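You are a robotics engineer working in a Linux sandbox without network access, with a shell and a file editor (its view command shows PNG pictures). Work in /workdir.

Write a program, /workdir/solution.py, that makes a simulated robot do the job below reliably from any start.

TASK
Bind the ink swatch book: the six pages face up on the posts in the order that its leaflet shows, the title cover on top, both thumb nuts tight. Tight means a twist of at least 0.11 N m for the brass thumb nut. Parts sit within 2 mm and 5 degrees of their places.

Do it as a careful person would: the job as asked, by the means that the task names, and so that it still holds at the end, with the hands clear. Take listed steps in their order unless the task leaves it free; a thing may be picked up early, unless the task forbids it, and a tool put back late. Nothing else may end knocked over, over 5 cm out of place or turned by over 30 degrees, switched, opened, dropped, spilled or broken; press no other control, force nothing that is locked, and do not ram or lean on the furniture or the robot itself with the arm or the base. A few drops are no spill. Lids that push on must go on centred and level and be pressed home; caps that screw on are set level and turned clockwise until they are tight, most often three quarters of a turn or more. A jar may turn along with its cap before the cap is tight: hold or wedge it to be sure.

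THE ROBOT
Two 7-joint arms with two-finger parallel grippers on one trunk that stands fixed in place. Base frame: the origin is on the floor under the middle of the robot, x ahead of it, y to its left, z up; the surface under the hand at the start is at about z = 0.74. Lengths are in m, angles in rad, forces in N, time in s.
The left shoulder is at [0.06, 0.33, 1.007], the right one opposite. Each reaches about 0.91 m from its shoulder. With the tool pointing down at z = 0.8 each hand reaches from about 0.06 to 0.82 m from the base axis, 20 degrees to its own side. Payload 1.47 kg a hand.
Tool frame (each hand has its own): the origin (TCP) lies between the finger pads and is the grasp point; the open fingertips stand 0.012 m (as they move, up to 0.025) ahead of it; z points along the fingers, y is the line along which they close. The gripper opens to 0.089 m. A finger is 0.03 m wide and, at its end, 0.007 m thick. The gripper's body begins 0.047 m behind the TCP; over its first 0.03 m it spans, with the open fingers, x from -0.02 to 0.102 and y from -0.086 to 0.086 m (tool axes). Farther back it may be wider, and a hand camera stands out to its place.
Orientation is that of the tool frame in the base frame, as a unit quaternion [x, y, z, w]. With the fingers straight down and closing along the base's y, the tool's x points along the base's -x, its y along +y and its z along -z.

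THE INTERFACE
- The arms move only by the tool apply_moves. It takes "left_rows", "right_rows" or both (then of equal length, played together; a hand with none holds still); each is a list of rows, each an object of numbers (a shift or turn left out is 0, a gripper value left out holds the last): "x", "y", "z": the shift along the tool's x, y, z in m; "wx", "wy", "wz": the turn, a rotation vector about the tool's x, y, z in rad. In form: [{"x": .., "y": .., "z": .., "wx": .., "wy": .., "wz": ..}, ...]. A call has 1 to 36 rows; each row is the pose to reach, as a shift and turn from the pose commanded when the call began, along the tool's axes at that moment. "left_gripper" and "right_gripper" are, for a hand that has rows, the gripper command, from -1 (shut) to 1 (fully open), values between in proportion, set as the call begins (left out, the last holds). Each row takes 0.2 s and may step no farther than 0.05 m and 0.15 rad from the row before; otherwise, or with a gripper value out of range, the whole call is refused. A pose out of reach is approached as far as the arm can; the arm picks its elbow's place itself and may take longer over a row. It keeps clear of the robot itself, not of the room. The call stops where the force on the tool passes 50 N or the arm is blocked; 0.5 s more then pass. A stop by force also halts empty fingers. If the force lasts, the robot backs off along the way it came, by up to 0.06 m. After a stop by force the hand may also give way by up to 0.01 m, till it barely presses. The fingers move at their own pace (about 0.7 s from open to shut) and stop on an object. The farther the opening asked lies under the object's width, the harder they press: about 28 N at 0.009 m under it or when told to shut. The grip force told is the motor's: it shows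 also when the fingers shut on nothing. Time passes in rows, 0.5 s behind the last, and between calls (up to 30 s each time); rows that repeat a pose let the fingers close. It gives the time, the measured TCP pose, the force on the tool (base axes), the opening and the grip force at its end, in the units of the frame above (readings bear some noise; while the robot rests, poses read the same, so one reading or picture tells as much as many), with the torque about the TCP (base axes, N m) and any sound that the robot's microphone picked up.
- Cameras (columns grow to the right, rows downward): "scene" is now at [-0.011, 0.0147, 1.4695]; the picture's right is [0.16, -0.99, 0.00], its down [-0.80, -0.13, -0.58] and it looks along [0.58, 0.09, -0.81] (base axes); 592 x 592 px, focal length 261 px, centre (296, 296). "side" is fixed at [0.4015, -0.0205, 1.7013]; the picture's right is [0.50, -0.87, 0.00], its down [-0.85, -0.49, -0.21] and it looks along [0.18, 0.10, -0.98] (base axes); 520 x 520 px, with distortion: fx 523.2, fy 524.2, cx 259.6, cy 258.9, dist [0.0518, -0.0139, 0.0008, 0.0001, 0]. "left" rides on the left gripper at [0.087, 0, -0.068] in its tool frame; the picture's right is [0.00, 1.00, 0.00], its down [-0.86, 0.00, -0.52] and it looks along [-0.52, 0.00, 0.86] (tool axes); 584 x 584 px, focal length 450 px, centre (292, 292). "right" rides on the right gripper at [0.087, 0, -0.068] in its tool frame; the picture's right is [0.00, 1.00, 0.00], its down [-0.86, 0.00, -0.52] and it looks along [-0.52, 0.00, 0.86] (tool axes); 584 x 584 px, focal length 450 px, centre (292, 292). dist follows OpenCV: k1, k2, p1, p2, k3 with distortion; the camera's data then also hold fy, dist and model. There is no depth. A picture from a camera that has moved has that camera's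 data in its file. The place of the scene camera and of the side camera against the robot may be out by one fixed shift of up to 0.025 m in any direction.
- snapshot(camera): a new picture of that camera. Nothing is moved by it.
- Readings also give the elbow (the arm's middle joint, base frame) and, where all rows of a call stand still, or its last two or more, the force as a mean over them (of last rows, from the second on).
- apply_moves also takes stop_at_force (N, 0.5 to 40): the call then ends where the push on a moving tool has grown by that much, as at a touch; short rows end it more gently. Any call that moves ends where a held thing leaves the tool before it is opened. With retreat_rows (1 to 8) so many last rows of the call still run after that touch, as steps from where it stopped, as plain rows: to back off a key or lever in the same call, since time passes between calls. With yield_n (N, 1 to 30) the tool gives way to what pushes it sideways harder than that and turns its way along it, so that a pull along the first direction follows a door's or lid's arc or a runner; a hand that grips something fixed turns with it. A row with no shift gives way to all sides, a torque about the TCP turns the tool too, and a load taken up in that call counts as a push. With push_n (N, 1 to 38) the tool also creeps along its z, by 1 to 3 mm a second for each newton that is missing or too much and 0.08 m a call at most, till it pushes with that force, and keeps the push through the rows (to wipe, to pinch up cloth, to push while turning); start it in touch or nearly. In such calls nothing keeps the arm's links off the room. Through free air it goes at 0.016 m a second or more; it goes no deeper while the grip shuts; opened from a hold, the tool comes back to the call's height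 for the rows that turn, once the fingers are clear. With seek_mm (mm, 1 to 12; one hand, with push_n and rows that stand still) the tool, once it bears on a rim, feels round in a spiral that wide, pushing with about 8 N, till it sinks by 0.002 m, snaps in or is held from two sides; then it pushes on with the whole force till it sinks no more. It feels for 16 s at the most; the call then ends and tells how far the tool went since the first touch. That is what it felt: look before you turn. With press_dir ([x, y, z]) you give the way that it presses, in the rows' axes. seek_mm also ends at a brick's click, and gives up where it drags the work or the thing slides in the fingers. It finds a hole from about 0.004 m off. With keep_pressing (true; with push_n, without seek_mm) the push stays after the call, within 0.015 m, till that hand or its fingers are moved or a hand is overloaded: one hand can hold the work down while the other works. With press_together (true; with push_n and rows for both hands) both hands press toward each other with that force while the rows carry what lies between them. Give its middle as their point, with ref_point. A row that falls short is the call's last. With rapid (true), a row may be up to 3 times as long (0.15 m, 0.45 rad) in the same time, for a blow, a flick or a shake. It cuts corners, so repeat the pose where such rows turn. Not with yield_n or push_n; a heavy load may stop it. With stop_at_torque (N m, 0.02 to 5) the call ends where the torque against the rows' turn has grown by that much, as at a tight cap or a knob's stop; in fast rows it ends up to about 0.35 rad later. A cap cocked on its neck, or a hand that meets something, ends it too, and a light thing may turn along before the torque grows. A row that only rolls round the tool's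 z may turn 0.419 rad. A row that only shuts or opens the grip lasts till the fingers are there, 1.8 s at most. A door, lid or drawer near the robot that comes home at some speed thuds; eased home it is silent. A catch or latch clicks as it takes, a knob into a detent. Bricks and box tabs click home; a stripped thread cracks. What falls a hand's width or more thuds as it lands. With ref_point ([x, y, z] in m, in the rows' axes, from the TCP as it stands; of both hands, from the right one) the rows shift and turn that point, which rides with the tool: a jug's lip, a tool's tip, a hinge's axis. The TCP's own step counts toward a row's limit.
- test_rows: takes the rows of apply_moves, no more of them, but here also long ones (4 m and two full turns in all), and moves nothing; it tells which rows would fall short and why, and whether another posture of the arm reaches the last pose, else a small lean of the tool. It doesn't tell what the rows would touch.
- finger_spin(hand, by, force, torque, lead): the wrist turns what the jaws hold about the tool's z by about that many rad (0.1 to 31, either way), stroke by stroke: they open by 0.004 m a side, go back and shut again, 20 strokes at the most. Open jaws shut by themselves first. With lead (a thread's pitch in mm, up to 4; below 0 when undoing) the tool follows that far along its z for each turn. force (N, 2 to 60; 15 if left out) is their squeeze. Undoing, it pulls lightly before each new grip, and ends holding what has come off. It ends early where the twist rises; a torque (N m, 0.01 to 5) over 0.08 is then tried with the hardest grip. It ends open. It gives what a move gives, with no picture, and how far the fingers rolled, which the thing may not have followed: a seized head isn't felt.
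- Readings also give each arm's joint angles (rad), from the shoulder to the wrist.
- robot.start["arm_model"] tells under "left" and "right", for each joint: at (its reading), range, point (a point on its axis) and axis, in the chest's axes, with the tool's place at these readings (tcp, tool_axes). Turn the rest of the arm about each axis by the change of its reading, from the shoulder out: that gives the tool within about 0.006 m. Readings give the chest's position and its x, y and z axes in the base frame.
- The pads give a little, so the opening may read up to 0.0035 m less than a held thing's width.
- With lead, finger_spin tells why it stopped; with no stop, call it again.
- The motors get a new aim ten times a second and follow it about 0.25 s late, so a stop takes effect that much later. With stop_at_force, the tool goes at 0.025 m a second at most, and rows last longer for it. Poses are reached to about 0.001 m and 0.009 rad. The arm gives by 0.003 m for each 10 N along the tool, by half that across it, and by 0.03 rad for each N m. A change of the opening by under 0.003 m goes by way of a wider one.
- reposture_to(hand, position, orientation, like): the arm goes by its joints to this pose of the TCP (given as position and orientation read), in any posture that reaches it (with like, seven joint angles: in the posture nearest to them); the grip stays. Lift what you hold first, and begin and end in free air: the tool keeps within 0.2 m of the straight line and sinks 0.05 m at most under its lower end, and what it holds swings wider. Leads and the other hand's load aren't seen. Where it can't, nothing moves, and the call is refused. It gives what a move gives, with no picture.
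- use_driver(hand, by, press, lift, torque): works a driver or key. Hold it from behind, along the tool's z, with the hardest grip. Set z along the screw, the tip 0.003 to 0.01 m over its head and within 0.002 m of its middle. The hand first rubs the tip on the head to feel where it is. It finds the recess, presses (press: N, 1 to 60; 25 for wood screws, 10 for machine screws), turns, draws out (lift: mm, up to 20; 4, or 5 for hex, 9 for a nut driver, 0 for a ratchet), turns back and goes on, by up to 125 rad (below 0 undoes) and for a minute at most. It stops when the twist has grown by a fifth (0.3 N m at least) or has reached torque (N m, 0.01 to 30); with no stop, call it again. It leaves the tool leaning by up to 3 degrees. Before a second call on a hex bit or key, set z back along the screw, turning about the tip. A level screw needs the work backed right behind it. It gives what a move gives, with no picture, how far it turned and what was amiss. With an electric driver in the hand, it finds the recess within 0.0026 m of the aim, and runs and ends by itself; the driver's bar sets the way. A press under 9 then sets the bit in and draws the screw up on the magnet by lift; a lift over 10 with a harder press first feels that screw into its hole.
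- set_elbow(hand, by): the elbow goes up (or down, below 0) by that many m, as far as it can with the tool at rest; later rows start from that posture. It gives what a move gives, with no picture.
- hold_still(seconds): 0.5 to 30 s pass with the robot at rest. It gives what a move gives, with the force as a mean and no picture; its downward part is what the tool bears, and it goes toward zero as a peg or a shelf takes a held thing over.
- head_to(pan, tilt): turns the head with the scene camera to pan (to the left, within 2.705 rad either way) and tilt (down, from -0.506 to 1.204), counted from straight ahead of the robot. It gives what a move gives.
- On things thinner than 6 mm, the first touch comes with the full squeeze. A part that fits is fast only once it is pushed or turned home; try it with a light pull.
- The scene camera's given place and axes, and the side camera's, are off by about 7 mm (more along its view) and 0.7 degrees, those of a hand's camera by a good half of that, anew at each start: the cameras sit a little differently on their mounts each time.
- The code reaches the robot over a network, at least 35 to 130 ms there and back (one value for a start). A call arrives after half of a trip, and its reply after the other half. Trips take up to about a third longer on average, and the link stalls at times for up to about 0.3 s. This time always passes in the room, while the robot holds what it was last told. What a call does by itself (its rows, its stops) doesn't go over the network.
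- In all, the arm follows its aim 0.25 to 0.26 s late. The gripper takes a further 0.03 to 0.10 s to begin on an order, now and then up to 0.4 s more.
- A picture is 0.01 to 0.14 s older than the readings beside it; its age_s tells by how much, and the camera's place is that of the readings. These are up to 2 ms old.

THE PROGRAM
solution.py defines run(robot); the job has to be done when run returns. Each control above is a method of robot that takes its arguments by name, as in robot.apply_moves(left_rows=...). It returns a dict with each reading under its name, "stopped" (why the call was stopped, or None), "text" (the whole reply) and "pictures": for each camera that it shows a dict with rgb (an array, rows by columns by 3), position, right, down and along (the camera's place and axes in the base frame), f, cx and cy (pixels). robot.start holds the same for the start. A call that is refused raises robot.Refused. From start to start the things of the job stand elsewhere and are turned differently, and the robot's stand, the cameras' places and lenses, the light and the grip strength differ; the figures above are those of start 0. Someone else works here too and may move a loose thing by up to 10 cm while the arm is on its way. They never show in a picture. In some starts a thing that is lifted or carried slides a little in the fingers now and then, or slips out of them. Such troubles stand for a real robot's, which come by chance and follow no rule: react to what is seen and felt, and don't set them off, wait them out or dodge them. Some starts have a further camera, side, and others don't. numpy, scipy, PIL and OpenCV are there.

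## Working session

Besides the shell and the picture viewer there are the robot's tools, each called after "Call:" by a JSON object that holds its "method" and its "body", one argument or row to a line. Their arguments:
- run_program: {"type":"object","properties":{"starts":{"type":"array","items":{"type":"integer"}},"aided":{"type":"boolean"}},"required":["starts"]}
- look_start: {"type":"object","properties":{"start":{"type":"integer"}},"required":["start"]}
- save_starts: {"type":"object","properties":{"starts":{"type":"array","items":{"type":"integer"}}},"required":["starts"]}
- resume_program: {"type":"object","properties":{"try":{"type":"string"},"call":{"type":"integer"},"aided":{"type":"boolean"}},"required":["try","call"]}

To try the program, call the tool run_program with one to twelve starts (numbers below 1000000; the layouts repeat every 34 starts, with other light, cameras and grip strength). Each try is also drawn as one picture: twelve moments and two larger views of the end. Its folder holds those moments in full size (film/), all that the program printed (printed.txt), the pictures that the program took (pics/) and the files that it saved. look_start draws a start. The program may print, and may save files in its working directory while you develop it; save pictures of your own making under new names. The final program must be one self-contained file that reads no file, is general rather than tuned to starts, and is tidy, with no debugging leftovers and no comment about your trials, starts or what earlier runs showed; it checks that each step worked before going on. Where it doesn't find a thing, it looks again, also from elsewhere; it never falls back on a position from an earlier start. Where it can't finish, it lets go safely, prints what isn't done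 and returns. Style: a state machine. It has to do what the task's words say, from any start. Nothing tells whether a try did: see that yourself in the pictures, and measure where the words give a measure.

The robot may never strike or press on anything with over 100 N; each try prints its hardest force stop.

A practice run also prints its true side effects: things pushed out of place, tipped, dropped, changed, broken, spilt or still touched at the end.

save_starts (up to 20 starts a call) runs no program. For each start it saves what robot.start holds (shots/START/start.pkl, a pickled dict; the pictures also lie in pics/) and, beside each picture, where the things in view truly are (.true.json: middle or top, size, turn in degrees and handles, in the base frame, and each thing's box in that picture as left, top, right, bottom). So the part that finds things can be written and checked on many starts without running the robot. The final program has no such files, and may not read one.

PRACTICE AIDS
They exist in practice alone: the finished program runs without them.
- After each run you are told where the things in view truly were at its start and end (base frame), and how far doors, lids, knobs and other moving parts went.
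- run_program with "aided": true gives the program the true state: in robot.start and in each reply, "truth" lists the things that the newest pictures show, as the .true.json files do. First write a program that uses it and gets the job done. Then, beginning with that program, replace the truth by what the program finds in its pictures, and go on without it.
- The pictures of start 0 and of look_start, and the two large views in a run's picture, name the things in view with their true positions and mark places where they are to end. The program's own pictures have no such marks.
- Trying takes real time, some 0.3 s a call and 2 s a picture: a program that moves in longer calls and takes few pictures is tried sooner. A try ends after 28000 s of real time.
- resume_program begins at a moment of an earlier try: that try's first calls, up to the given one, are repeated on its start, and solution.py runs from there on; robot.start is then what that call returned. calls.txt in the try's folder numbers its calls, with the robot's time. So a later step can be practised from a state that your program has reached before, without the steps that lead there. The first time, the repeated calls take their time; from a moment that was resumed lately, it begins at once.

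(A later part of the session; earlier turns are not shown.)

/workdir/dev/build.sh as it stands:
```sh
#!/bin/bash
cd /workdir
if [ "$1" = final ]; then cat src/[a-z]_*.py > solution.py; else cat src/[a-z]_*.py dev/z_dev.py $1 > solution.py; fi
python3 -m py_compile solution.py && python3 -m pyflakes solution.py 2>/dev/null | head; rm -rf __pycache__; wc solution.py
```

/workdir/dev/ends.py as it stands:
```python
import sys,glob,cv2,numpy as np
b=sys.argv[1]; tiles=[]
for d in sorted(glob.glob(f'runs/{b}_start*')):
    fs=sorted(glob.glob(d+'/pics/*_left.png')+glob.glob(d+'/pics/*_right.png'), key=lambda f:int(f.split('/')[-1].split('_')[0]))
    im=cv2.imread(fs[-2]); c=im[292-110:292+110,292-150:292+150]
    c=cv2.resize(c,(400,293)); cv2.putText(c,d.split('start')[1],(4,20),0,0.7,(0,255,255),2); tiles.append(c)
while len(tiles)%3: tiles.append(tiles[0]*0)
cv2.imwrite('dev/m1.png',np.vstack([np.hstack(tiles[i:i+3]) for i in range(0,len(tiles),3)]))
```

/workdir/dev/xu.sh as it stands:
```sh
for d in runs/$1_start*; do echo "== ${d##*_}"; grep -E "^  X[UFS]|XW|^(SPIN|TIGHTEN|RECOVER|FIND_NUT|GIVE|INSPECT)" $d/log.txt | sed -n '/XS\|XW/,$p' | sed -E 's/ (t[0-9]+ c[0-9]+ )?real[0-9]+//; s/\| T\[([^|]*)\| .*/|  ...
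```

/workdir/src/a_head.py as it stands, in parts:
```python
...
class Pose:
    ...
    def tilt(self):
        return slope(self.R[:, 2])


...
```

```bash
cd /workdir; bash dev/xu.sh 034; grep -h "BUG\|LEAN" runs/034_*/log.txt | cut -c1-200 | sort | uniq -c | head
```

```text
== start449
w 0.42;w 0.88; XS forced True -> CHOOSE | T[700. 20. 778.] yaw-90.0 tilt0 ;CHOO[700. 20. 767. -90.0 t0];SPIN_NUT 0;SPIN_NUT 0;CHOO[700. 20. 767. -90.0 t0];FIND_NUT 1; XS forced False -> CHOOSE | T[701. 20. 767.] yaw-90.0 tilt0 ; XU set shift [0.9 2.9 0. ] yaw 1 flagged True | T[701. 23. 770.] yaw-88.0 tilt0 ;NEST[701. 23. 770. -88.0 t0];CHOO[700. 20. 767. -90.0 t0];SPIN_NUT 1;SPIN_NUT 1;SPIN_NUT 1;SPIN_NUT 1;CHOO[699. 20. 767. -90.0 t0];TIGHTEN 0; XU spun shift [-0.7 -1.9 0. ] yaw 4 flagged True | T[702. 19. 770.] yaw-86.0 tilt4 ;NEST[702. 19. 770. -86.0 t4];CHOO[700. 20. 767. -90.0 t0];TIGHTEN 0;CHOO[700. 21. 767. -90.0 t0];TIGHTEN 1;CHOO[700. 21. 767. -91.0 t0];INSPECT 1;
== start450
w 0.48;w 0.91; XS forced True -> CHOOSE | T[599. -81. 777.] yaw-89.0 tilt3 ;NEST[600. -79. 768. -90.0 t2];NEST[600. -78. 768. -90.0 t2];CHOO[600. -80. 767. -90.0 t0];SPIN_NUT 0;SPIN_NUT 0;SPIN_NUT 0;CHOO[600. -80. 767. -89.0 t0];FIND_NUT 1; XS forced False -> CHOOSE | T[600. -79. 767.] yaw-90.0 tilt0 ; XU set shift [12. -0.1 0. ] yaw -2 flagged True | T[611. -80. 769.] yaw-92.0 tilt4 ;NEST[611. -80. 769. -92.0 t4];NEST[599. -80. 768. -91.0 t2];NEST[600. -79. 768. -90.0 t3];CHOO[600. -80. 767. -90.0 t0];SPIN_NUT 1;SPIN_NUT 1;SPIN_NUT 1;CHOO[600. -80. 767. -89.0 t0];TIGHTEN 0; XU spun shift [ 0.5 -1.9 0. ] yaw -0 flagged True | T[602. -81. 770.] yaw-90.0 tilt0 ;NEST[602. -81. 770. -90.0 t0];NEST[600. -79. 768. -90.0 t2];CHOO[599. -80. 767. -90.0 t0];TIGHTEN 0;CHOO[600. -80. 767. -91.0 t0];TIGHTEN 1;CHOO[600.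 -79. 767. -91.0 t0];INSPECT 1;
== start457
w 0.40;w 0.92; XS forced True -> CHOOSE | T[549. -31. 778.] yaw-90.0 tilt0 ;NEST[550. -30. 768. -91.0 t2];CHOO[550. -30. 767. -90.0 t0];SPIN_NUT 0;SPIN_NUT 0;CHOO[551. -30. 767. -90.0 t0];FIND_NUT 1; XS forced False -> CHOOSE | T[551. -30. 767.] yaw-90.0 tilt0 ; XU set shift [-0.4 3. 0. ] yaw -2 flagged True | T[553. -26. 770.] yaw-92.0 tilt0 ;NEST[553. -26. 770. -92.0 t0];NEST[550. -27. 768. -90.0 t2];NEST[549. -28. 769. -89.0 t2];CHOO[550. -30. 767. -90.0 t0];SPIN_NUT 1;SPIN_NUT 1;SPIN_NUT 1;CHOO[550. -30. 767. -90.0 t0];TIGHTEN 0; XU spun shift [ 7.6 -2.5 0. ] yaw -1 flagged False | T[557. -32. 770.] yaw-91.0 tilt0 ;TIGHTEN 0;NEST[557. -32. 770. -91.0 t0];NEST[550. -29. 768. -90.0 t3];CHOO[550. -29. 767. -90.0 t0];FIND_NUT 0;SPIN_NUT 0;CHOO[550. -30. 767. -91.0 t0];TIGHTEN 0;CHOO[550. -30. 767. -90.0 t0];TIGHTEN 1;CHOO[550. -30. 767. -91.0 t0];INSPECT 1;
== start465
w 0.45;w 0.88; XS forced True -> CHOOSE | T[651. 70. 780.] yaw-90.0 tilt0 ;NEST[652. 70. 768. -91.0 t3];NEST[650. 71. 768. -90.0 t3];CHOO[650. 71. 767. -90.0 t0];SPIN_NUT 0;SPIN_NUT 0;SPIN_NUT 0;CHOO[650. 70. 767. -90.0 t0];FIND_NUT 1;FIND_NUT 1;FIND_NUT 1; XS forced False -> CHOOSE | T[651. 71. 767.] yaw-90.0 tilt0 ; XU set shift [-1.8 -2.4 0. ] yaw -5 flagged True | T[652. 69. 770.] yaw-95.0 tilt0 ;NEST[652. 69. 770. -95.0 t0];NEST[651. 69. 770. -91.0 t0];NEST[650. 72. 770. -91.0 t4];NEST[650. 70. 768. -90.0 t3];CHOO[651. 71. 767. -90.0 t0];SPIN_NUT 1;SPIN_NUT 1;SPIN_NUT 1;CHOO[650. 71. 767. -90.0 t0];TIGHTEN 0; XU spun shift [-7.1 3.7 0. ] yaw -6 flagged True | T[639. 77. 770.] yaw-96.0 tilt0 ;NEST[639. 77. 770. -96.0 t0];NEST[648. 70. 768. -91.0 t3];NEST[650. 70. 768. -91.0 t3];CHOO[651. 71. 767. -90.0 t0];TIGHTEN 0;CHOO[650. 71. 767. -90.0 t0];TIGHTEN 1;CHOO[651.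 71. 767. -90.0 t0];INSPECT 1;
== start471
w 0.46;w 0.76; XS forced True -> CHOOSE | T[699. 72. 778.] yaw-90.0 tilt2 ;NEST[700. 71. 768. -90.0 t2];NEST[700. 70. 768. -90.0 t2];CHOO[700. 70. 767. -90.0 t0];SPIN_NUT 0;SPIN_NUT 0;SPIN_NUT 0;CHOO[700. 70. 767. -90.0 t0];FIND_NUT 1; XS forced False -> CHOOSE | T[700. 70. 767.] yaw-89.0 tilt0 ; XU set shift [0.1 3. 0. ] yaw 0 flagged True | T[701. 73. 770.] yaw-89.0 tilt0 ;NEST[701. 73. 770. -89.0 t0];NEST[700. 70. 769. -89.0 t2];NEST[699. 70. 768. -90.0 t2];CHOO[701. 71. 767. -90.0 t0];SPIN_NUT 1;SPIN_NUT 1;SPIN_NUT 1;CHOO[700. 70. 767. -90.0 t0];TIGHTEN 0; XU spun shift [-4.8 -1.5 0. ] yaw 6 flagged False | T[699. 67. 770.] yaw-84.0 tilt0 ;TIGHTEN 0;RECOVER 0 !! the fingers don't hold the nut;NEST[673. 88. 769. -132.0 t4];NEST[700. 70. 768. -90.0 t3];NEST[700. 70. 768. -90.0 t3];NEST[700. 71. 769. -90.0 t3];CHOO[700. 71. 767. -90.0 t0];TIGHTEN 0;CHOO[700. 71. 767. -90.0 t0];TIGHTEN 1;CHOO[700. 71. 767. -91.0 t0];INSPECT 1;
== start474
w 0.55;w 0.86; XS forced True -> CHOOSE | T[550. 21. 778.] yaw-90.0 tilt0 ;NEST[550. 21. 768. -90.0 t2];CHOO[550. 20. 767. -90.0 t0];SPIN_NUT 0;SPIN_NUT 0;SPIN_NUT 0;CHOO[550. 20. 767. -90.0 t0];FIND_NUT 1; XS forced False -> CHOOSE | T[550. 20. 767.] yaw-90.0 tilt0 ; XU set shift [-7.6 -2.5 0. ] yaw -1 flagged True | T[544. 18. 770.] yaw-90.0 tilt4 ;NEST[544. 18. 770. -90.0 t4];CHOO[550. 21. 767. -90.0 t0];SPIN_NUT 1;SPIN_NUT 1;SPIN_NUT 1;CHOO[550. 21. 767. -90.0 t0];TIGHTEN 0; XU spun shift [ 1.7 -2.4 0. ] yaw 5 flagged False | T[554. 16. 769.] yaw-85.0 tilt2 ;TIGHTEN 0;NEST[546. 19. 768. -95.0 t2];NEST[551. 19. 769. -89.0 t2];CHOO[550. 20. 767. -90.0 t0];TIGHTEN 1;CHOO[550. 20. 767. -91.0 t0];INSPECT 1;
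== start479
w 0.43;w 0.90; XS forced True -> CHOOSE | T[600. -29. 778.] yaw-90.0 tilt0 ;NEST[600. -30. 768. -90.0 t2];NEST[599. -30. 768. -90.0 t2];CHOO[599. -29. 767. -90.0 t0];SPIN_NUT 0;SPIN_NUT 0;SPIN_NUT 0;CHOO[600. -30. 767. -90.0 t0];FIND_NUT 1; XS forced False -> CHOOSE | T[600. -30. 767.] yaw-89.0 tilt0 ; XU set shift [0.1 2. 0. ] yaw -3 flagged True | T[602. -27. 769.] yaw-93.0 tilt2 ;NEST[602. -27. 769. -93.0 t2];CHOO[600. -30. 767. -90.0 t0];SPIN_NUT 1;SPIN_NUT 1;SPIN_NUT 1;CHOO[600. -30. 767. -90.0 t0];TIGHTEN 0; XU spun shift [0.5 3. 0. ] yaw -7 flagged True | T[596. -25. 770.] yaw-98.0 tilt0 ;NEST[596. -25. 770. -98.0 t0];NEST[600. -30. 768. -90.0 t3];NEST[600. -30. 768. -91.0 t3];CHOO[601. -30. 767. -90.0 t0];TIGHTEN 0;CHOO[600. -30. 767. -91.0 t0];TIGHTEN 1;CHOO[600. -30. 767. -91.0 t0];INSPECT 1;
== start488
w 0.46;w 0.82; XS forced True -> CHOOSE | T[550. -31. 777.] yaw-90.0 tilt3 ;NEST[551. -29. 769. -91.0 t2];CHOO[550. -30. 767. -90.0 t0];SPIN_NUT 0;SPIN_NUT 0;CHOO[550. -29. 767. -89.0 t0];FIND_NUT 1; XS forced False -> CHOOSE | T[550. -29. 767.] yaw-90.0 tilt0 ; XU set shift [ 0.3 -2. 0. ] yaw -1 flagged True | T[551. -32. 768.] yaw-90.0 tilt2 ;NEST[551. -32. 768. -90.0 t2];NEST[549. -32. 768. -90.0 t2];CHOO[549. -30. 768. -90.0 t2];SPIN_NUT 1;SPIN_NUT 1;SPIN_NUT 1;NEST[592. -33. 767. -167.0 t0];NEST[550. -29. 768. -90.0 t2];CHOO[551. -30. 767. -90.0 t0];FIND_NUT 1;SPIN_NUT 1;CHOO[550. -29. 767. -90.0 t0];TIGHTEN 0; XU spun shift [-1.6 1.2 0. ] yaw -5 flagged True | T[546. -27. 770.] yaw-95.0 tilt4 ;NEST[546. -27. 770. -95.0 t4];CHOO[550. -30. 767. -90.0 t0];TIGHTEN 0;CHOO[550. -29. 767. -91.0 t0];TIGHTEN 1;CHOO[550. -30. 767. -90.0 t0];INSPECT 1;
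```

```bash
cd /workdir; python3 - <<'EOF'
import glob,re,numpy as np
rows=[]
for f in sorted(glob.glob('runs/034_*/log.txt')):
    for l in open(f):
        m=re.match(r'  XF (\w+) off \[([^]]*)\] tilt (\S+) yaw \S+ \| T\[([^]]*)\] yaw\S+ tilt(\S+)',l)
        if m:
            o=np.array(m[2].split(),float); z=float(m[4].split()[2])
            rows.append((z>767.5 or float(m[5])>1, m[1][:4], o[2], float(m[3]), f[-11:-8]))
for out in (False,True):
    r=[x for x in rows if x[0]==out]
    print('truly out' if out else 'truly nested',len(r))
    r.sort(key=lambda x:x[2]+0.7*x[3], reverse=not out)
    print(r[:8])
EOF
```

```text
truly nested 57
[(False, 'CHOO', np.float64(1.2), 1.9, '457'), (False, 'CHOO', np.float64(1.2), 1.7, '474'), (False, 'CHOO', np.float64(0.9), 1.8, '450'), (False, 'CHOO', np.float64(1.4), 0.7, '457'), (False, 'CHOO', np.float64(1.3), 0.5, '474'), (False, 'CHOO', np.float64(1.1), 0.6, '457'), (False, 'CHOO', np.float64(0.9), 0.8, '465'), (False, 'CHOO', np.float64(0.8), 0.9, '474')]
truly out 49
[(True, 'CHOO', np.float64(1.6), 1.3, '488'), (True, 'NEST', np.float64(1.6), 1.6, '471'), (True, 'NEST', np.float64(1.7), 1.6, '488'), (True, 'NEST', np.float64(1.7), 1.8, '488'), (True, 'NEST', np.float64(1.8), 1.9, '465'), (True, 'NEST', np.float64(1.8), 2.0, '471'), (True, 'NEST', np.float64(2.2), 1.5, '457'), (True, 'NEST', np.float64(1.9), 2.0, '471')]
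```

```bash
cd /workdir; dev/build.sh final; awk 'length>120' solution.py | head; grep -n "weigh\b\|BOOK_FELT\|open(\|_log\|truth" solution.py; cp solution.py /tmp/final_035.py; rm -rf /tmp/src_035; cp -r src /tmp/src_035; md5sum solution.py
```

```text
  2339  13831 117331 solution.py
ee82786c4843034946b24e532407670c  solution.py
```

Call:
{"method": "run_program", "body": {
  "starts": [1360,1361,1362,1363,1364,1365,1366,1367,1368,1369,1370,1371]
}}

```text
start 1360: the program ran to its end; ended at 1163 s after 470 calls; force stops 0; side effects: none; picture: runs/035_start1360/film.png
truly, at the start (base frame, m): black swatch page middle [0.59, -0.13, 0.761], turned 3.0 degrees; purple swatch page middle [0.59, 0.185, 0.761], turned -2.0 degrees; blue swatch page middle [0.59, -0.215, 0.761], turned 178.0 degrees; teal swatch page middle [0.59, 0.355, 0.761], turned 1.0 degrees; green swatch page middle [0.59, 0.27, 0.761], turned -178.0 degrees; red swatch page middle [0.59, -0.045, 0.761], turned -3.0 degrees; title cover middle [0.71, 0.15, 0.761], turned -93.0 degrees; brass thumb nut middle [0.515, 0.103, 0.757], turned 52.0 degrees; brass thumb nut middle [0.716, -0.152, 0.757], turned 66.0 degrees; post cover middle [0.6, 0.07, 0.767], turned -90.0 degrees; grey project board middle [0.635, 0.07, 0.75], turned -90.0 degrees
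truly, at the end (base frame, m): black swatch page middle [0.6, 0.069, 0.756], turned -91.0 degrees; purple swatch page middle [0.6, 0.069, 0.759], turned -91.0 degrees; blue swatch page middle [0.6, 0.069, 0.761], turned -91.0 degrees; teal swatch page middle [0.6, 0.07, 0.764], turned -91.0 degrees; green swatch page middle [0.601, 0.069, 0.766], turned -91.0 degrees; red swatch page middle [0.6, 0.07, 0.768], turned -91.0 degrees; title cover middle [0.6, 0.07, 0.771], turned -91.0 degrees; brass thumb nut middle [0.617, 0.038, 0.778], turned -38.0 degrees; brass thumb nut middle [0.617, 0.102, 0.778], turned 6.0 degrees; address label middle [0.575, 0.76, 0.815], turned -90.0 degrees; label feeder middle [0.616, 0.76, 0.777], turned -90.0 degrees; post cover middle [0.6, 0.07, 0.767], turned -91.0 degrees; grey project board middle [0.635, 0.07, 0.75], turned -90.0 degrees

start 1361: the program ran to its end; ended at 1085 s after 412 calls; force stops 0; side effects: none; picture: runs/035_start1361/film.png
truly, at the start (base frame, m): black swatch page middle [0.59, -0.18, 0.761], turned 3.0 degrees; purple swatch page middle [0.59, 0.135, 0.761], turned -2.0 degrees; blue swatch page middle [0.59, -0.265, 0.761], turned 178.0 degrees; teal swatch page middle [0.59, 0.305, 0.761], turned 1.0 degrees; green swatch page middle [0.59, 0.22, 0.761], turned -178.0 degrees; red swatch page middle [0.59, -0.095, 0.761], turned -3.0 degrees; title cover middle [0.71, 0.1, 0.761], turned -93.0 degrees; brass thumb nut middle [0.729, 0.254, 0.757], turned -156.0 degrees; brass thumb nut middle [0.668, -0.267, 0.757], turned 31.0 degrees; post cover middle [0.6, 0.02, 0.767], turned -90.0 degrees; grey project board middle [0.635, 0.02, 0.75], turned -90.0 degrees
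truly, at the end (base frame, m): black swatch page middle [0.599, 0.02, 0.756], turned -89.0 degrees; purple swatch page middle [0.599, 0.02, 0.759], turned -90.0 degrees; blue swatch page middle [0.599, 0.02, 0.761], turned -90.0 degrees; teal swatch page middle [0.599, 0.021, 0.764], turned -90.0 degrees; green swatch page middle [0.599, 0.02, 0.766], turned -90.0 degrees; red swatch page middle [0.599, 0.02, 0.768], turned -90.0 degrees; title cover middle [0.599, 0.02, 0.771], turned -90.0 degrees; brass thumb nut middle [0.617, 0.052, 0.778], turned 140.0 degrees; brass thumb nut middle [0.616, -0.012, 0.778], turned -30.0 degrees; address label middle [0.575, 0.71, 0.815], turned -90.0 degrees; label feeder middle [0.616, 0.71, 0.777], turned -90.0 degrees; post cover middle [0.6, 0.02, 0.767], turned -90.0 degrees; grey project board middle [0.635, 0.02, 0.75], turned -90.0 degrees

start 1362: the program ran to its end; ended at 1078 s after 426 calls; force stops 0; side effects: none; picture: runs/035_start1362/film.png
truly, at the start (base frame, m): black swatch page middle [0.59, -0.13, 0.761], turned 3.0 degrees; purple swatch page middle [0.59, 0.185, 0.761], turned -2.0 degrees; blue swatch page middle [0.59, -0.215, 0.761], turned 178.0 degrees; teal swatch page middle [0.59, 0.355, 0.761], turned 1.0 degrees; green swatch page middle [0.59, 0.27, 0.761], turned -178.0 degrees; red swatch page middle [0.59, -0.045, 0.761], turned -3.0 degrees; title cover middle [0.71, 0.15, 0.761], turned -93.0 degrees; brass thumb nut middle [0.532, 0.124, 0.757], turned -163.0 degrees; brass thumb nut middle [0.737, 0.294, 0.757], turned -104.0 degrees; post cover middle [0.6, 0.07, 0.767], turned -90.0 degrees; grey project board middle [0.635, 0.07, 0.75],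 turned -90.0 degrees
truly, at the end (base frame, m): black swatch page middle [0.6, 0.07, 0.756], turned -91.0 degrees; purple swatch page middle [0.6, 0.07, 0.759], turned -91.0 degrees; blue swatch page middle [0.6, 0.07, 0.761], turned -91.0 degrees; teal swatch page middle [0.6, 0.07, 0.764], turned -91.0 degrees; green swatch page middle [0.6, 0.07, 0.766], turned -91.0 degrees; red swatch page middle [0.599, 0.07, 0.768], turned -91.0 degrees; title cover middle [0.6, 0.07, 0.771], turned -91.0 degrees; brass thumb nut middle [0.617, 0.102, 0.778], turned 145.0 degrees; brass thumb nut middle [0.617, 0.038, 0.778], turned 170.0 degrees; address label middle [0.575, 0.76, 0.815], turned -90.0 degrees; label feeder middle [0.616, 0.76, 0.777], turned -90.0 degrees; post cover middle [0.6, 0.07, 0.767], turned -91.0 degrees; grey project board middle [0.635, 0.07, 0.75], turned -90.0 degrees

start 1363: the program ran to its end; ended at 1028 s after 437 calls; force stops 0; side effects: none; picture: runs/035_start1363/film.png
truly, at the start (base frame, m): black swatch page middle [0.59, -0.23, 0.761], turned 3.0 degrees; purple swatch page middle [0.59, 0.085, 0.761], turned -2.0 degrees; blue swatch page middle [0.59, -0.315, 0.761], turned 178.0 degrees; teal swatch page middle [0.59, 0.255, 0.761], turned 1.0 degrees; green swatch page middle [0.59, 0.17, 0.761], turned -178.0 degrees; red swatch page middle [0.59, -0.145, 0.761], turned -3.0 degrees; title cover middle [0.71, 0.05, 0.761], turned -93.0 degrees; brass thumb nut middle [0.501, 0.009, 0.748], turned -67.0 degrees; brass thumb nut middle [0.692, -0.265, 0.757], turned 79.0 degrees; post cover middle [0.6, -0.03, 0.767], turned -90.0 degrees; grey project board middle [0.635, -0.03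, 0.75], turned -90.0 degrees
truly, at the end (base frame, m): black swatch page middle [0.6, -0.03, 0.756], turned -90.0 degrees; purple swatch page middle [0.6, -0.03, 0.759], turned -90.0 degrees; blue swatch page middle [0.6, -0.03, 0.761], turned -90.0 degrees; teal swatch page middle [0.6, -0.03, 0.764], turned -91.0 degrees; green swatch page middle [0.6, -0.03, 0.766], turned -91.0 degrees; red swatch page middle [0.6, -0.03, 0.768], turned -90.0 degrees; title cover middle [0.6, -0.03, 0.771], turned -90.0 degrees; brass thumb nut middle [0.617, 0.002, 0.778], turned -78.0 degrees; brass thumb nut middle [0.617, -0.062, 0.778], turned 28.0 degrees; address label middle [0.575, 0.66, 0.815], turned -90.0 degrees; label feeder middle [0.616, 0.66, 0.777], turned -90.0 degrees; post cover middle [0.6, -0.03, 0.767], turned -91.0 degrees; grey project board middle [0.635, -0.03, 0.75], turned -90.0 degrees

start 1364: the program ran to its end; ended at 1097 s after 415 calls; force stops 0; side effects: none; picture: runs/035_start1364/film.png
truly, at the start (base frame, m): black swatch page middle [0.59, -0.18, 0.761], turned 3.0 degrees; purple swatch page middle [0.59, 0.135, 0.761], turned -2.0 degrees; blue swatch page middle [0.59, -0.265, 0.761], turned 178.0 degrees; teal swatch page middle [0.59, 0.305, 0.761], turned 1.0 degrees; green swatch page middle [0.59, 0.22, 0.761], turned -178.0 degrees; red swatch page middle [0.59, -0.095, 0.761], turned -3.0 degrees; title cover middle [0.71, 0.1, 0.761], turned -93.0 degrees; brass thumb nut middle [0.679, -0.248, 0.757], turned -37.0 degrees; brass thumb nut middle [0.678, -0.205, 0.757], turned -103.0 degrees; post cover middle [0.6, 0.02, 0.767], turned -90.0 degrees; grey project board middle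 [0.635, 0.02, 0.75], turned -90.0 degrees
truly, at the end (base frame, m): black swatch page middle [0.6, 0.019, 0.756], turned -90.0 degrees; purple swatch page middle [0.6, 0.02, 0.759], turned -90.0 degrees; blue swatch page middle [0.599, 0.02, 0.761], turned -90.0 degrees; teal swatch page middle [0.6, 0.02, 0.764], turned -90.0 degrees; green swatch page middle [0.6, 0.02, 0.766], turned -90.0 degrees; red swatch page middle [0.6, 0.02, 0.768], turned -91.0 degrees; title cover middle [0.6, 0.02, 0.771], turned -91.0 degrees; brass thumb nut middle [0.617, -0.012, 0.778], turned -98.0 degrees; brass thumb nut middle [0.617, 0.052, 0.778], turned -166.0 degrees; address label middle [0.575, 0.71, 0.815], turned -90.0 degrees; label feeder middle [0.616, 0.71, 0.777], turned -90.0 degrees; post cover middle [0.6, 0.02, 0.767], turned -91.0 degrees; grey project board middle [0.635, 0.02, 0.75], turned -90.0 degrees

start 1365: the program ran to its end; ended at 1097 s after 444 calls; force stops 0; side effects: none; picture: runs/035_start1365/film.png
truly, at the start (base frame, m): black swatch page middle [0.59, -0.28, 0.761], turned 3.0 degrees; purple swatch page middle [0.59, 0.035, 0.761], turned -2.0 degrees; blue swatch page middle [0.59, -0.365, 0.761], turned 178.0 degrees; teal swatch page middle [0.59, 0.205, 0.761], turned 1.0 degrees; green swatch page middle [0.59, 0.12, 0.761], turned -178.0 degrees; red swatch page middle [0.59, -0.195, 0.761], turned -3.0 degrees; title cover middle [0.71, 0.0, 0.761], turned -93.0 degrees; brass thumb nut middle [0.673, -0.156, 0.757], turned -14.0 degrees; brass thumb nut middle [0.752, -0.168, 0.757], turned -152.0 degrees; post cover middle [0.6, -0.08, 0.767], turned -90.0 degrees; grey project board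 middle [0.635, -0.08, 0.75], turned -90.0 degrees
truly, at the end (base frame, m): black swatch page middle [0.6, -0.08, 0.756], turned -91.0 degrees; purple swatch page middle [0.6, -0.08, 0.759], turned -90.0 degrees; blue swatch page middle [0.6, -0.08, 0.761], turned -90.0 degrees; teal swatch page middle [0.6, -0.081, 0.764], turned -90.0 degrees; green swatch page middle [0.6, -0.08, 0.766], turned -90.0 degrees; red swatch page middle [0.6, -0.08, 0.768], turned -90.0 degrees; title cover middle [0.6, -0.08, 0.771], turned -90.0 degrees; brass thumb nut middle [0.617, -0.112, 0.778], turned -66.0 degrees; brass thumb nut middle [0.617, -0.048, 0.778], turned 155.0 degrees; address label middle [0.575, 0.61, 0.815], turned -90.0 degrees; label feeder middle [0.616, 0.61, 0.777], turned -90.0 degrees; post cover middle [0.6, -0.08, 0.767], turned -91.0 degrees; grey project board middle [0.635, -0.08, 0.75], turned -90.0 degrees

start 1366: the program ran to its end; ended at 958 s after 394 calls; force stops 0; side effects: none; picture: runs/035_start1366/film.png
truly, at the start (base frame, m): black swatch page middle [0.59, -0.18, 0.761], turned 3.0 degrees; purple swatch page middle [0.59, 0.135, 0.761], turned -2.0 degrees; blue swatch page middle [0.59, -0.265, 0.761], turned 178.0 degrees; teal swatch page middle [0.59, 0.305, 0.761], turned 1.0 degrees; green swatch page middle [0.59, 0.22, 0.761], turned -178.0 degrees; red swatch page middle [0.59, -0.095, 0.761], turned -3.0 degrees; title cover middle [0.71, 0.1, 0.761], turned -93.0 degrees; brass thumb nut middle [0.537, 0.07, 0.757], turned 35.0 degrees; brass thumb nut middle [0.694, -0.348, 0.745], turned -46.0 degrees; post cover middle [0.6, 0.02, 0.767], turned -90.0 degrees; grey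 project board middle [0.635, 0.02, 0.75], turned -90.0 degrees
truly, at the end (base frame, m): black swatch page middle [0.6, 0.021, 0.756], turned -91.0 degrees; purple swatch page middle [0.6, 0.02, 0.759], turned -91.0 degrees; blue swatch page middle [0.6, 0.021, 0.761], turned -91.0 degrees; teal swatch page middle [0.6, 0.02, 0.764], turned -91.0 degrees; green swatch page middle [0.601, 0.02, 0.766], turned -91.0 degrees; red swatch page middle [0.6, 0.02, 0.768], turned -91.0 degrees; title cover middle [0.6, 0.02, 0.771], turned -91.0 degrees; brass thumb nut middle [0.617, 0.052, 0.778], turned -6.0 degrees; brass thumb nut middle [0.617, -0.012, 0.778], turned -99.0 degrees; address label middle [0.575, 0.71, 0.815], turned -90.0 degrees; label feeder middle [0.616, 0.71, 0.777], turned -90.0 degrees; post cover middle [0.6, 0.02, 0.767], turned -91.0 degrees; grey project board middle [0.635, 0.02, 0.75], turned -90.0 degrees

start 1367: the program ran to its end; ended at 1159 s after 527 calls; force stops 0; side effects: none; picture: runs/035_start1367/film.png
truly, at the start (base frame, m): black swatch page middle [0.69, -0.18, 0.761], turned 3.0 degrees; purple swatch page middle [0.69, 0.135, 0.761], turned -2.0 degrees; blue swatch page middle [0.69, -0.265, 0.761], turned 178.0 degrees; teal swatch page middle [0.69, 0.305, 0.761], turned 1.0 degrees; green swatch page middle [0.69, 0.22, 0.761], turned -178.0 degrees; red swatch page middle [0.69, -0.095, 0.761], turned -3.0 degrees; title cover middle [0.81, 0.1, 0.761], turned -93.0 degrees; brass thumb nut middle [0.555, 0.084, 0.745], turned 69.0 degrees; brass thumb nut middle [0.602, -0.287, 0.748], turned -101.0 degrees; post cover middle [0.7, 0.02, 0.767], turned -90.0 degrees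; grey project board middle [0.735, 0.02, 0.75], turned -90.0 degrees
truly, at the end (base frame, m): black swatch page middle [0.699, 0.019, 0.756], turned -90.0 degrees; purple swatch page middle [0.7, 0.019, 0.759], turned -91.0 degrees; blue swatch page middle [0.7, 0.019, 0.761], turned -91.0 degrees; teal swatch page middle [0.7, 0.02, 0.764], turned -91.0 degrees; green swatch page middle [0.7, 0.019, 0.766], turned -91.0 degrees; red swatch page middle [0.699, 0.019, 0.768], turned -90.0 degrees; title cover middle [0.7, 0.019, 0.771], turned -90.0 degrees; brass thumb nut middle [0.717, 0.052, 0.778], turned -5.0 degrees; brass thumb nut middle [0.717, -0.012, 0.778], turned -157.0 degrees; address label middle [0.675, 0.71, 0.815], turned -90.0 degrees; label feeder middle [0.716, 0.71, 0.777], turned -90.0 degrees

start 1368: the program ran to its end; ended at 1096 s after 438 calls; force stops 0; side effects: none; picture: runs/035_start1368/film.png
truly, at the start (base frame, m): black swatch page middle [0.59, -0.28, 0.761], turned 3.0 degrees; purple swatch page middle [0.59, 0.035, 0.761], turned -2.0 degrees; blue swatch page middle [0.59, -0.365, 0.761], turned 178.0 degrees; teal swatch page middle [0.59, 0.205, 0.761], turned 1.0 degrees; green swatch page middle [0.59, 0.12, 0.761], turned -178.0 degrees; red swatch page middle [0.59, -0.195, 0.761], turned -3.0 degrees; title cover middle [0.71, 0.0, 0.761], turned -93.0 degrees; brass thumb nut middle [0.667, -0.153, 0.757], turned 91.0 degrees; brass thumb nut middle [0.513, -0.141, 0.757], turned 62.0 degrees; post cover middle [0.6, -0.08, 0.767], turned -90.0 degrees; grey project board middle [0.635, -0.08, 0.75], turned -90.0 degrees
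truly, at the end (base frame, m): black swatch page middle [0.6, -0.08, 0.756], turned -90.0 degrees; purple swatch page middle [0.599, -0.081, 0.759], turned -90.0 degrees; blue swatch page middle [0.6, -0.08, 0.761], turned -91.0 degrees; teal swatch page middle [0.6, -0.08, 0.764], turned -90.0 degrees; green swatch page middle [0.6, -0.08, 0.766], turned -90.0 degrees; red swatch page middle [0.6, -0.08, 0.768], turned -91.0 degrees; title cover middle [0.599, -0.08, 0.771], turned -91.0 degrees; brass thumb nut middle [0.617, -0.112, 0.778], turned 34.0 degrees; brass thumb nut middle [0.617, -0.048, 0.778], turned 2.0 degrees; address label middle [0.575, 0.61, 0.815], turned -90.0 degrees; label feeder middle [0.616, 0.61, 0.777], turned -90.0 degrees; post cover middle [0.6, -0.08, 0.767], turned -91.0 degrees; grey project board middle [0.635, -0.08, 0.75], turned -90.0 degrees

start 1369: the program ran to its end; ended at 1097 s after 454 calls; force stops 0; side effects: none; picture: runs/035_start1369/film.png
truly, at the start (base frame, m): black swatch page middle [0.54, -0.13, 0.761], turned 3.0 degrees; purple swatch page middle [0.54, 0.185, 0.761], turned -2.0 degrees; blue swatch page middle [0.54, -0.215, 0.761], turned 178.0 degrees; teal swatch page middle [0.54, 0.355, 0.761], turned 1.0 degrees; green swatch page middle [0.54, 0.27, 0.761], turned -178.0 degrees; red swatch page middle [0.54, -0.045, 0.761], turned -3.0 degrees; title cover middle [0.66, 0.15, 0.761], turned -93.0 degrees; brass thumb nut middle [0.619, -0.184, 0.757], turned -143.0 degrees; brass thumb nut middle [0.462, 0.165, 0.757], turned 56.0 degrees; post cover middle [0.55, 0.07, 0.767], turned -90.0 degrees; grey project board middle [0.585, 0.07, 0.75], turned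 -90.0 degrees; swatch book leaflet middle [0.844, 0.008, 0.873], turned -84.0 degrees
truly, at the end (base frame, m): black swatch page middle [0.55, 0.07, 0.756], turned -90.0 degrees; purple swatch page middle [0.549, 0.07, 0.759], turned -90.0 degrees; blue swatch page middle [0.549, 0.071, 0.761], turned -90.0 degrees; teal swatch page middle [0.55, 0.071, 0.764], turned -90.0 degrees; green swatch page middle [0.549, 0.071, 0.766], turned -90.0 degrees; red swatch page middle [0.549, 0.07, 0.768], turned -90.0 degrees; title cover middle [0.55, 0.071, 0.771], turned -90.0 degrees; brass thumb nut middle [0.566, 0.039, 0.778], turned 172.0 degrees; brass thumb nut middle [0.566, 0.103, 0.778], turned 12.0 degrees; address label middle [0.526, 0.76, 0.815], turned -90.0 degrees; label feeder middle [0.566, 0.76, 0.777], turned -90.0 degrees; post cover middle [0.549, 0.071, 0.767], turned -90.0 degrees; grey project board middle [0.585, 0.07, 0.75], turned -90.0 degrees; swatch book leaflet middle [0.844, 0.008, 0.873], turned -84.0 degrees

start 1370: the program ran to its end; ended at 1110 s after 443 calls; force stops 0; side effects: none; picture: runs/035_start1370/film.png
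truly, at the start (base frame, m): black swatch page middle [0.59, -0.13, 0.761], turned 3.0 degrees; purple swatch page middle [0.59, 0.185, 0.761], turned -2.0 degrees; blue swatch page middle [0.59, -0.215, 0.761], turned 178.0 degrees; teal swatch page middle [0.59, 0.355, 0.761], turned 1.0 degrees; green swatch page middle [0.59, 0.27, 0.761], turned -178.0 degrees; red swatch page middle [0.59, -0.045, 0.761], turned -3.0 degrees; title cover middle [0.71, 0.15, 0.761], turned -93.0 degrees; brass thumb nut middle [0.769, -0.03, 0.748], turned 100.0 degrees; brass thumb nut middle [0.516, 0.056, 0.757], turned -166.0 degrees; post cover middle [0.6, 0.07, 0.767], turned -90.0 degrees; grey project board middle [0.635, 0.07, 0.75], turned -90.0 degrees
truly, at the end (base frame, m): black swatch page middle [0.6, 0.069, 0.756], turned -91.0 degrees; purple swatch page middle [0.6, 0.07, 0.759], turned -91.0 degrees; blue swatch page middle [0.6, 0.069, 0.761], turned -91.0 degrees; teal swatch page middle [0.6, 0.07, 0.764], turned -91.0 degrees; green swatch page middle [0.6, 0.069, 0.766], turned -91.0 degrees; red swatch page middle [0.6, 0.07, 0.768], turned -91.0 degrees; title cover middle [0.6, 0.07, 0.771], turned -91.0 degrees; brass thumb nut middle [0.616, 0.038, 0.778], turned 77.0 degrees; brass thumb nut middle [0.617, 0.102, 0.778], turned 134.0 degrees; address label middle [0.575, 0.76, 0.815], turned -90.0 degrees; label feeder middle [0.616, 0.76, 0.777], turned -90.0 degrees; post cover middle [0.6, 0.07, 0.767], turned -91.0 degrees; grey project board middle [0.635, 0.07, 0.75], turned -90.0 degrees

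start 1371: the program ran to its end; ended at 1053 s after 414 calls; force stops 0; side effects: none; picture: runs/035_start1371/film.png
truly, at the start (base frame, m): black swatch page middle [0.54, -0.18, 0.761], turned 3.0 degrees; purple swatch page middle [0.54, 0.135, 0.761], turned -2.0 degrees; blue swatch page middle [0.54, -0.265, 0.761], turned 178.0 degrees; teal swatch page middle [0.54, 0.305, 0.761], turned 1.0 degrees; green swatch page middle [0.54, 0.22, 0.761], turned -178.0 degrees; red swatch page middle [0.54, -0.095, 0.761], turned -3.0 degrees; title cover middle [0.66, 0.1, 0.761], turned -93.0 degrees; brass thumb nut middle [0.363, 0.091, 0.745], turned 103.0 degrees; brass thumb nut middle [0.61, 0.012, 0.757], turned 94.0 degrees; post cover middle [0.55, 0.02, 0.767], turned -90.0 degrees; grey project board middle [0.585, 0.02, 0.75], turned -90.0 degrees; swatch book leaflet middle [0.827, 0.017, 0.873], turned -90.0 degrees
truly, at the end (base frame, m): black swatch page middle [0.549, 0.02, 0.756], turned -91.0 degrees; purple swatch page middle [0.55, 0.02, 0.759], turned -91.0 degrees; blue swatch page middle [0.549, 0.021, 0.761], turned -91.0 degrees; teal swatch page middle [0.55, 0.02, 0.764], turned -91.0 degrees; green swatch page middle [0.55, 0.02, 0.766], turned -91.0 degrees; red swatch page middle [0.55, 0.02, 0.768], turned -91.0 degrees; title cover middle [0.55, 0.02, 0.771], turned -91.0 degrees; brass thumb nut middle [0.567, -0.012, 0.778], turned 49.0 degrees; brass thumb nut middle [0.567, 0.052, 0.778], turned 47.0 degrees; address label middle [0.525, 0.71, 0.815], turned -90.0 degrees; label feeder middle [0.566, 0.71, 0.777], turned -90.0 degrees; post cover middle [0.55, 0.02, 0.767], turned -91.0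 degrees; grey project board middle [0.585, 0.02, 0.75], turned -90.0 degrees
```

```bash
cd /workdir; md5sum solution.py /tmp/final_035.py; wc -c runs/035_*/printed.txt | tail -13; python3 dev/ends.py 035; cat dev/searches.py; head -30 runs/035_start1360/calls.txt | cut -c1-200
```

```text
ee82786c4843034946b24e532407670c  solution.py
ee82786c4843034946b24e532407670c  /tmp/final_035.py
0 runs/035_start1360/printed.txt
0 runs/035_start1361/printed.txt
0 runs/035_start1362/printed.txt
0 runs/035_start1363/printed.txt
0 runs/035_start1364/printed.txt
0 runs/035_start1365/printed.txt
0 runs/035_start1366/printed.txt
0 runs/035_start1367/printed.txt
0 runs/035_start1368/printed.txt
0 runs/035_start1369/printed.txt
0 runs/035_start1370/printed.txt
0 runs/035_start1371/printed.txt
0 total
"""List the pictures of final-build runs that were taken to look for a part again; montage of the ones before."""
import sys,glob,json,math,cv2,numpy as np
sys.path.insert(0,'/workdir/dev')
exec(open('/workdir/src/a_head.py').read())
tiles=[]
for d in sorted(glob.glob(f'/workdir/runs/{sys.argv[1]}_start*')):
    fs=sorted(glob.glob(d+'/pics/*_left.png')+glob.glob(d+'/pics/*_right.png'), key=lambda f:int(f.split('/')[-1].split('_')[0]))
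    fs=[f for f in fs if not f.split('/')[-1].startswith('000')]
    hits=[]; prev=False
    for i,f in enumerate(fs):
        j=json.load(open(f[:-4]+'.json')); p=np.array(j['position']); a=np.array(j['along'])
        far=(p[2]-0.758)/-a[2]>0.245 and i>12
        if far and not prev: hits.append(i)
        prev=far
    print(d.split('/')[-1],len(fs),hits)
    for i in hits:
        row=[cv2.resize(cv2.imread(fs[k]),(260,260)) for k in (i-2,i-1,i)]
        cv2.putText(row[0],f"{d.split('start')[1]} #{i}",(4,20),0,0.7,(0,255,255),2); tiles.append(np.hstack(row))
if len(tiles)%2: tiles.append(tiles[0]*0)
cv2.imwrite('/workdir/dev/m2.png',np.vstack([np.hstack(tiles[i:i+2]) for i in range(0,len(tiles),2)]))
1 4.1 s reposture_to
2 8.2 s reposture_to
3 8.3 s snapshot
4 9.7 s snapshot
5 13.0 s apply_moves
6 17.8 s apply_moves
7 17.9 s snapshot
8 20.9 s apply_moves
9 20.9 s snapshot
10 23.1 s apply_moves
11 23.2 s snapshot
12 26.4 s apply_moves
13 26.4 s snapshot
14 29.6 s apply_moves
15 29.7 s snapshot
16 31.8 s apply_moves
17 31.9 s snapshot
18 40.6 s apply_moves
19 40.6 s snapshot
20 43.8 s apply_moves
21 43.9 s snapshot
22 47.0 s apply_moves
23 50.1 s apply_moves
24 50.2 s snapshot
25 52.4 s apply_moves
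26 52.4 s snapshot
27 55.1 s reposture_to
28 56.1 s apply_moves
29 56.2 s snapshot
30 59.4 s apply_moves
```

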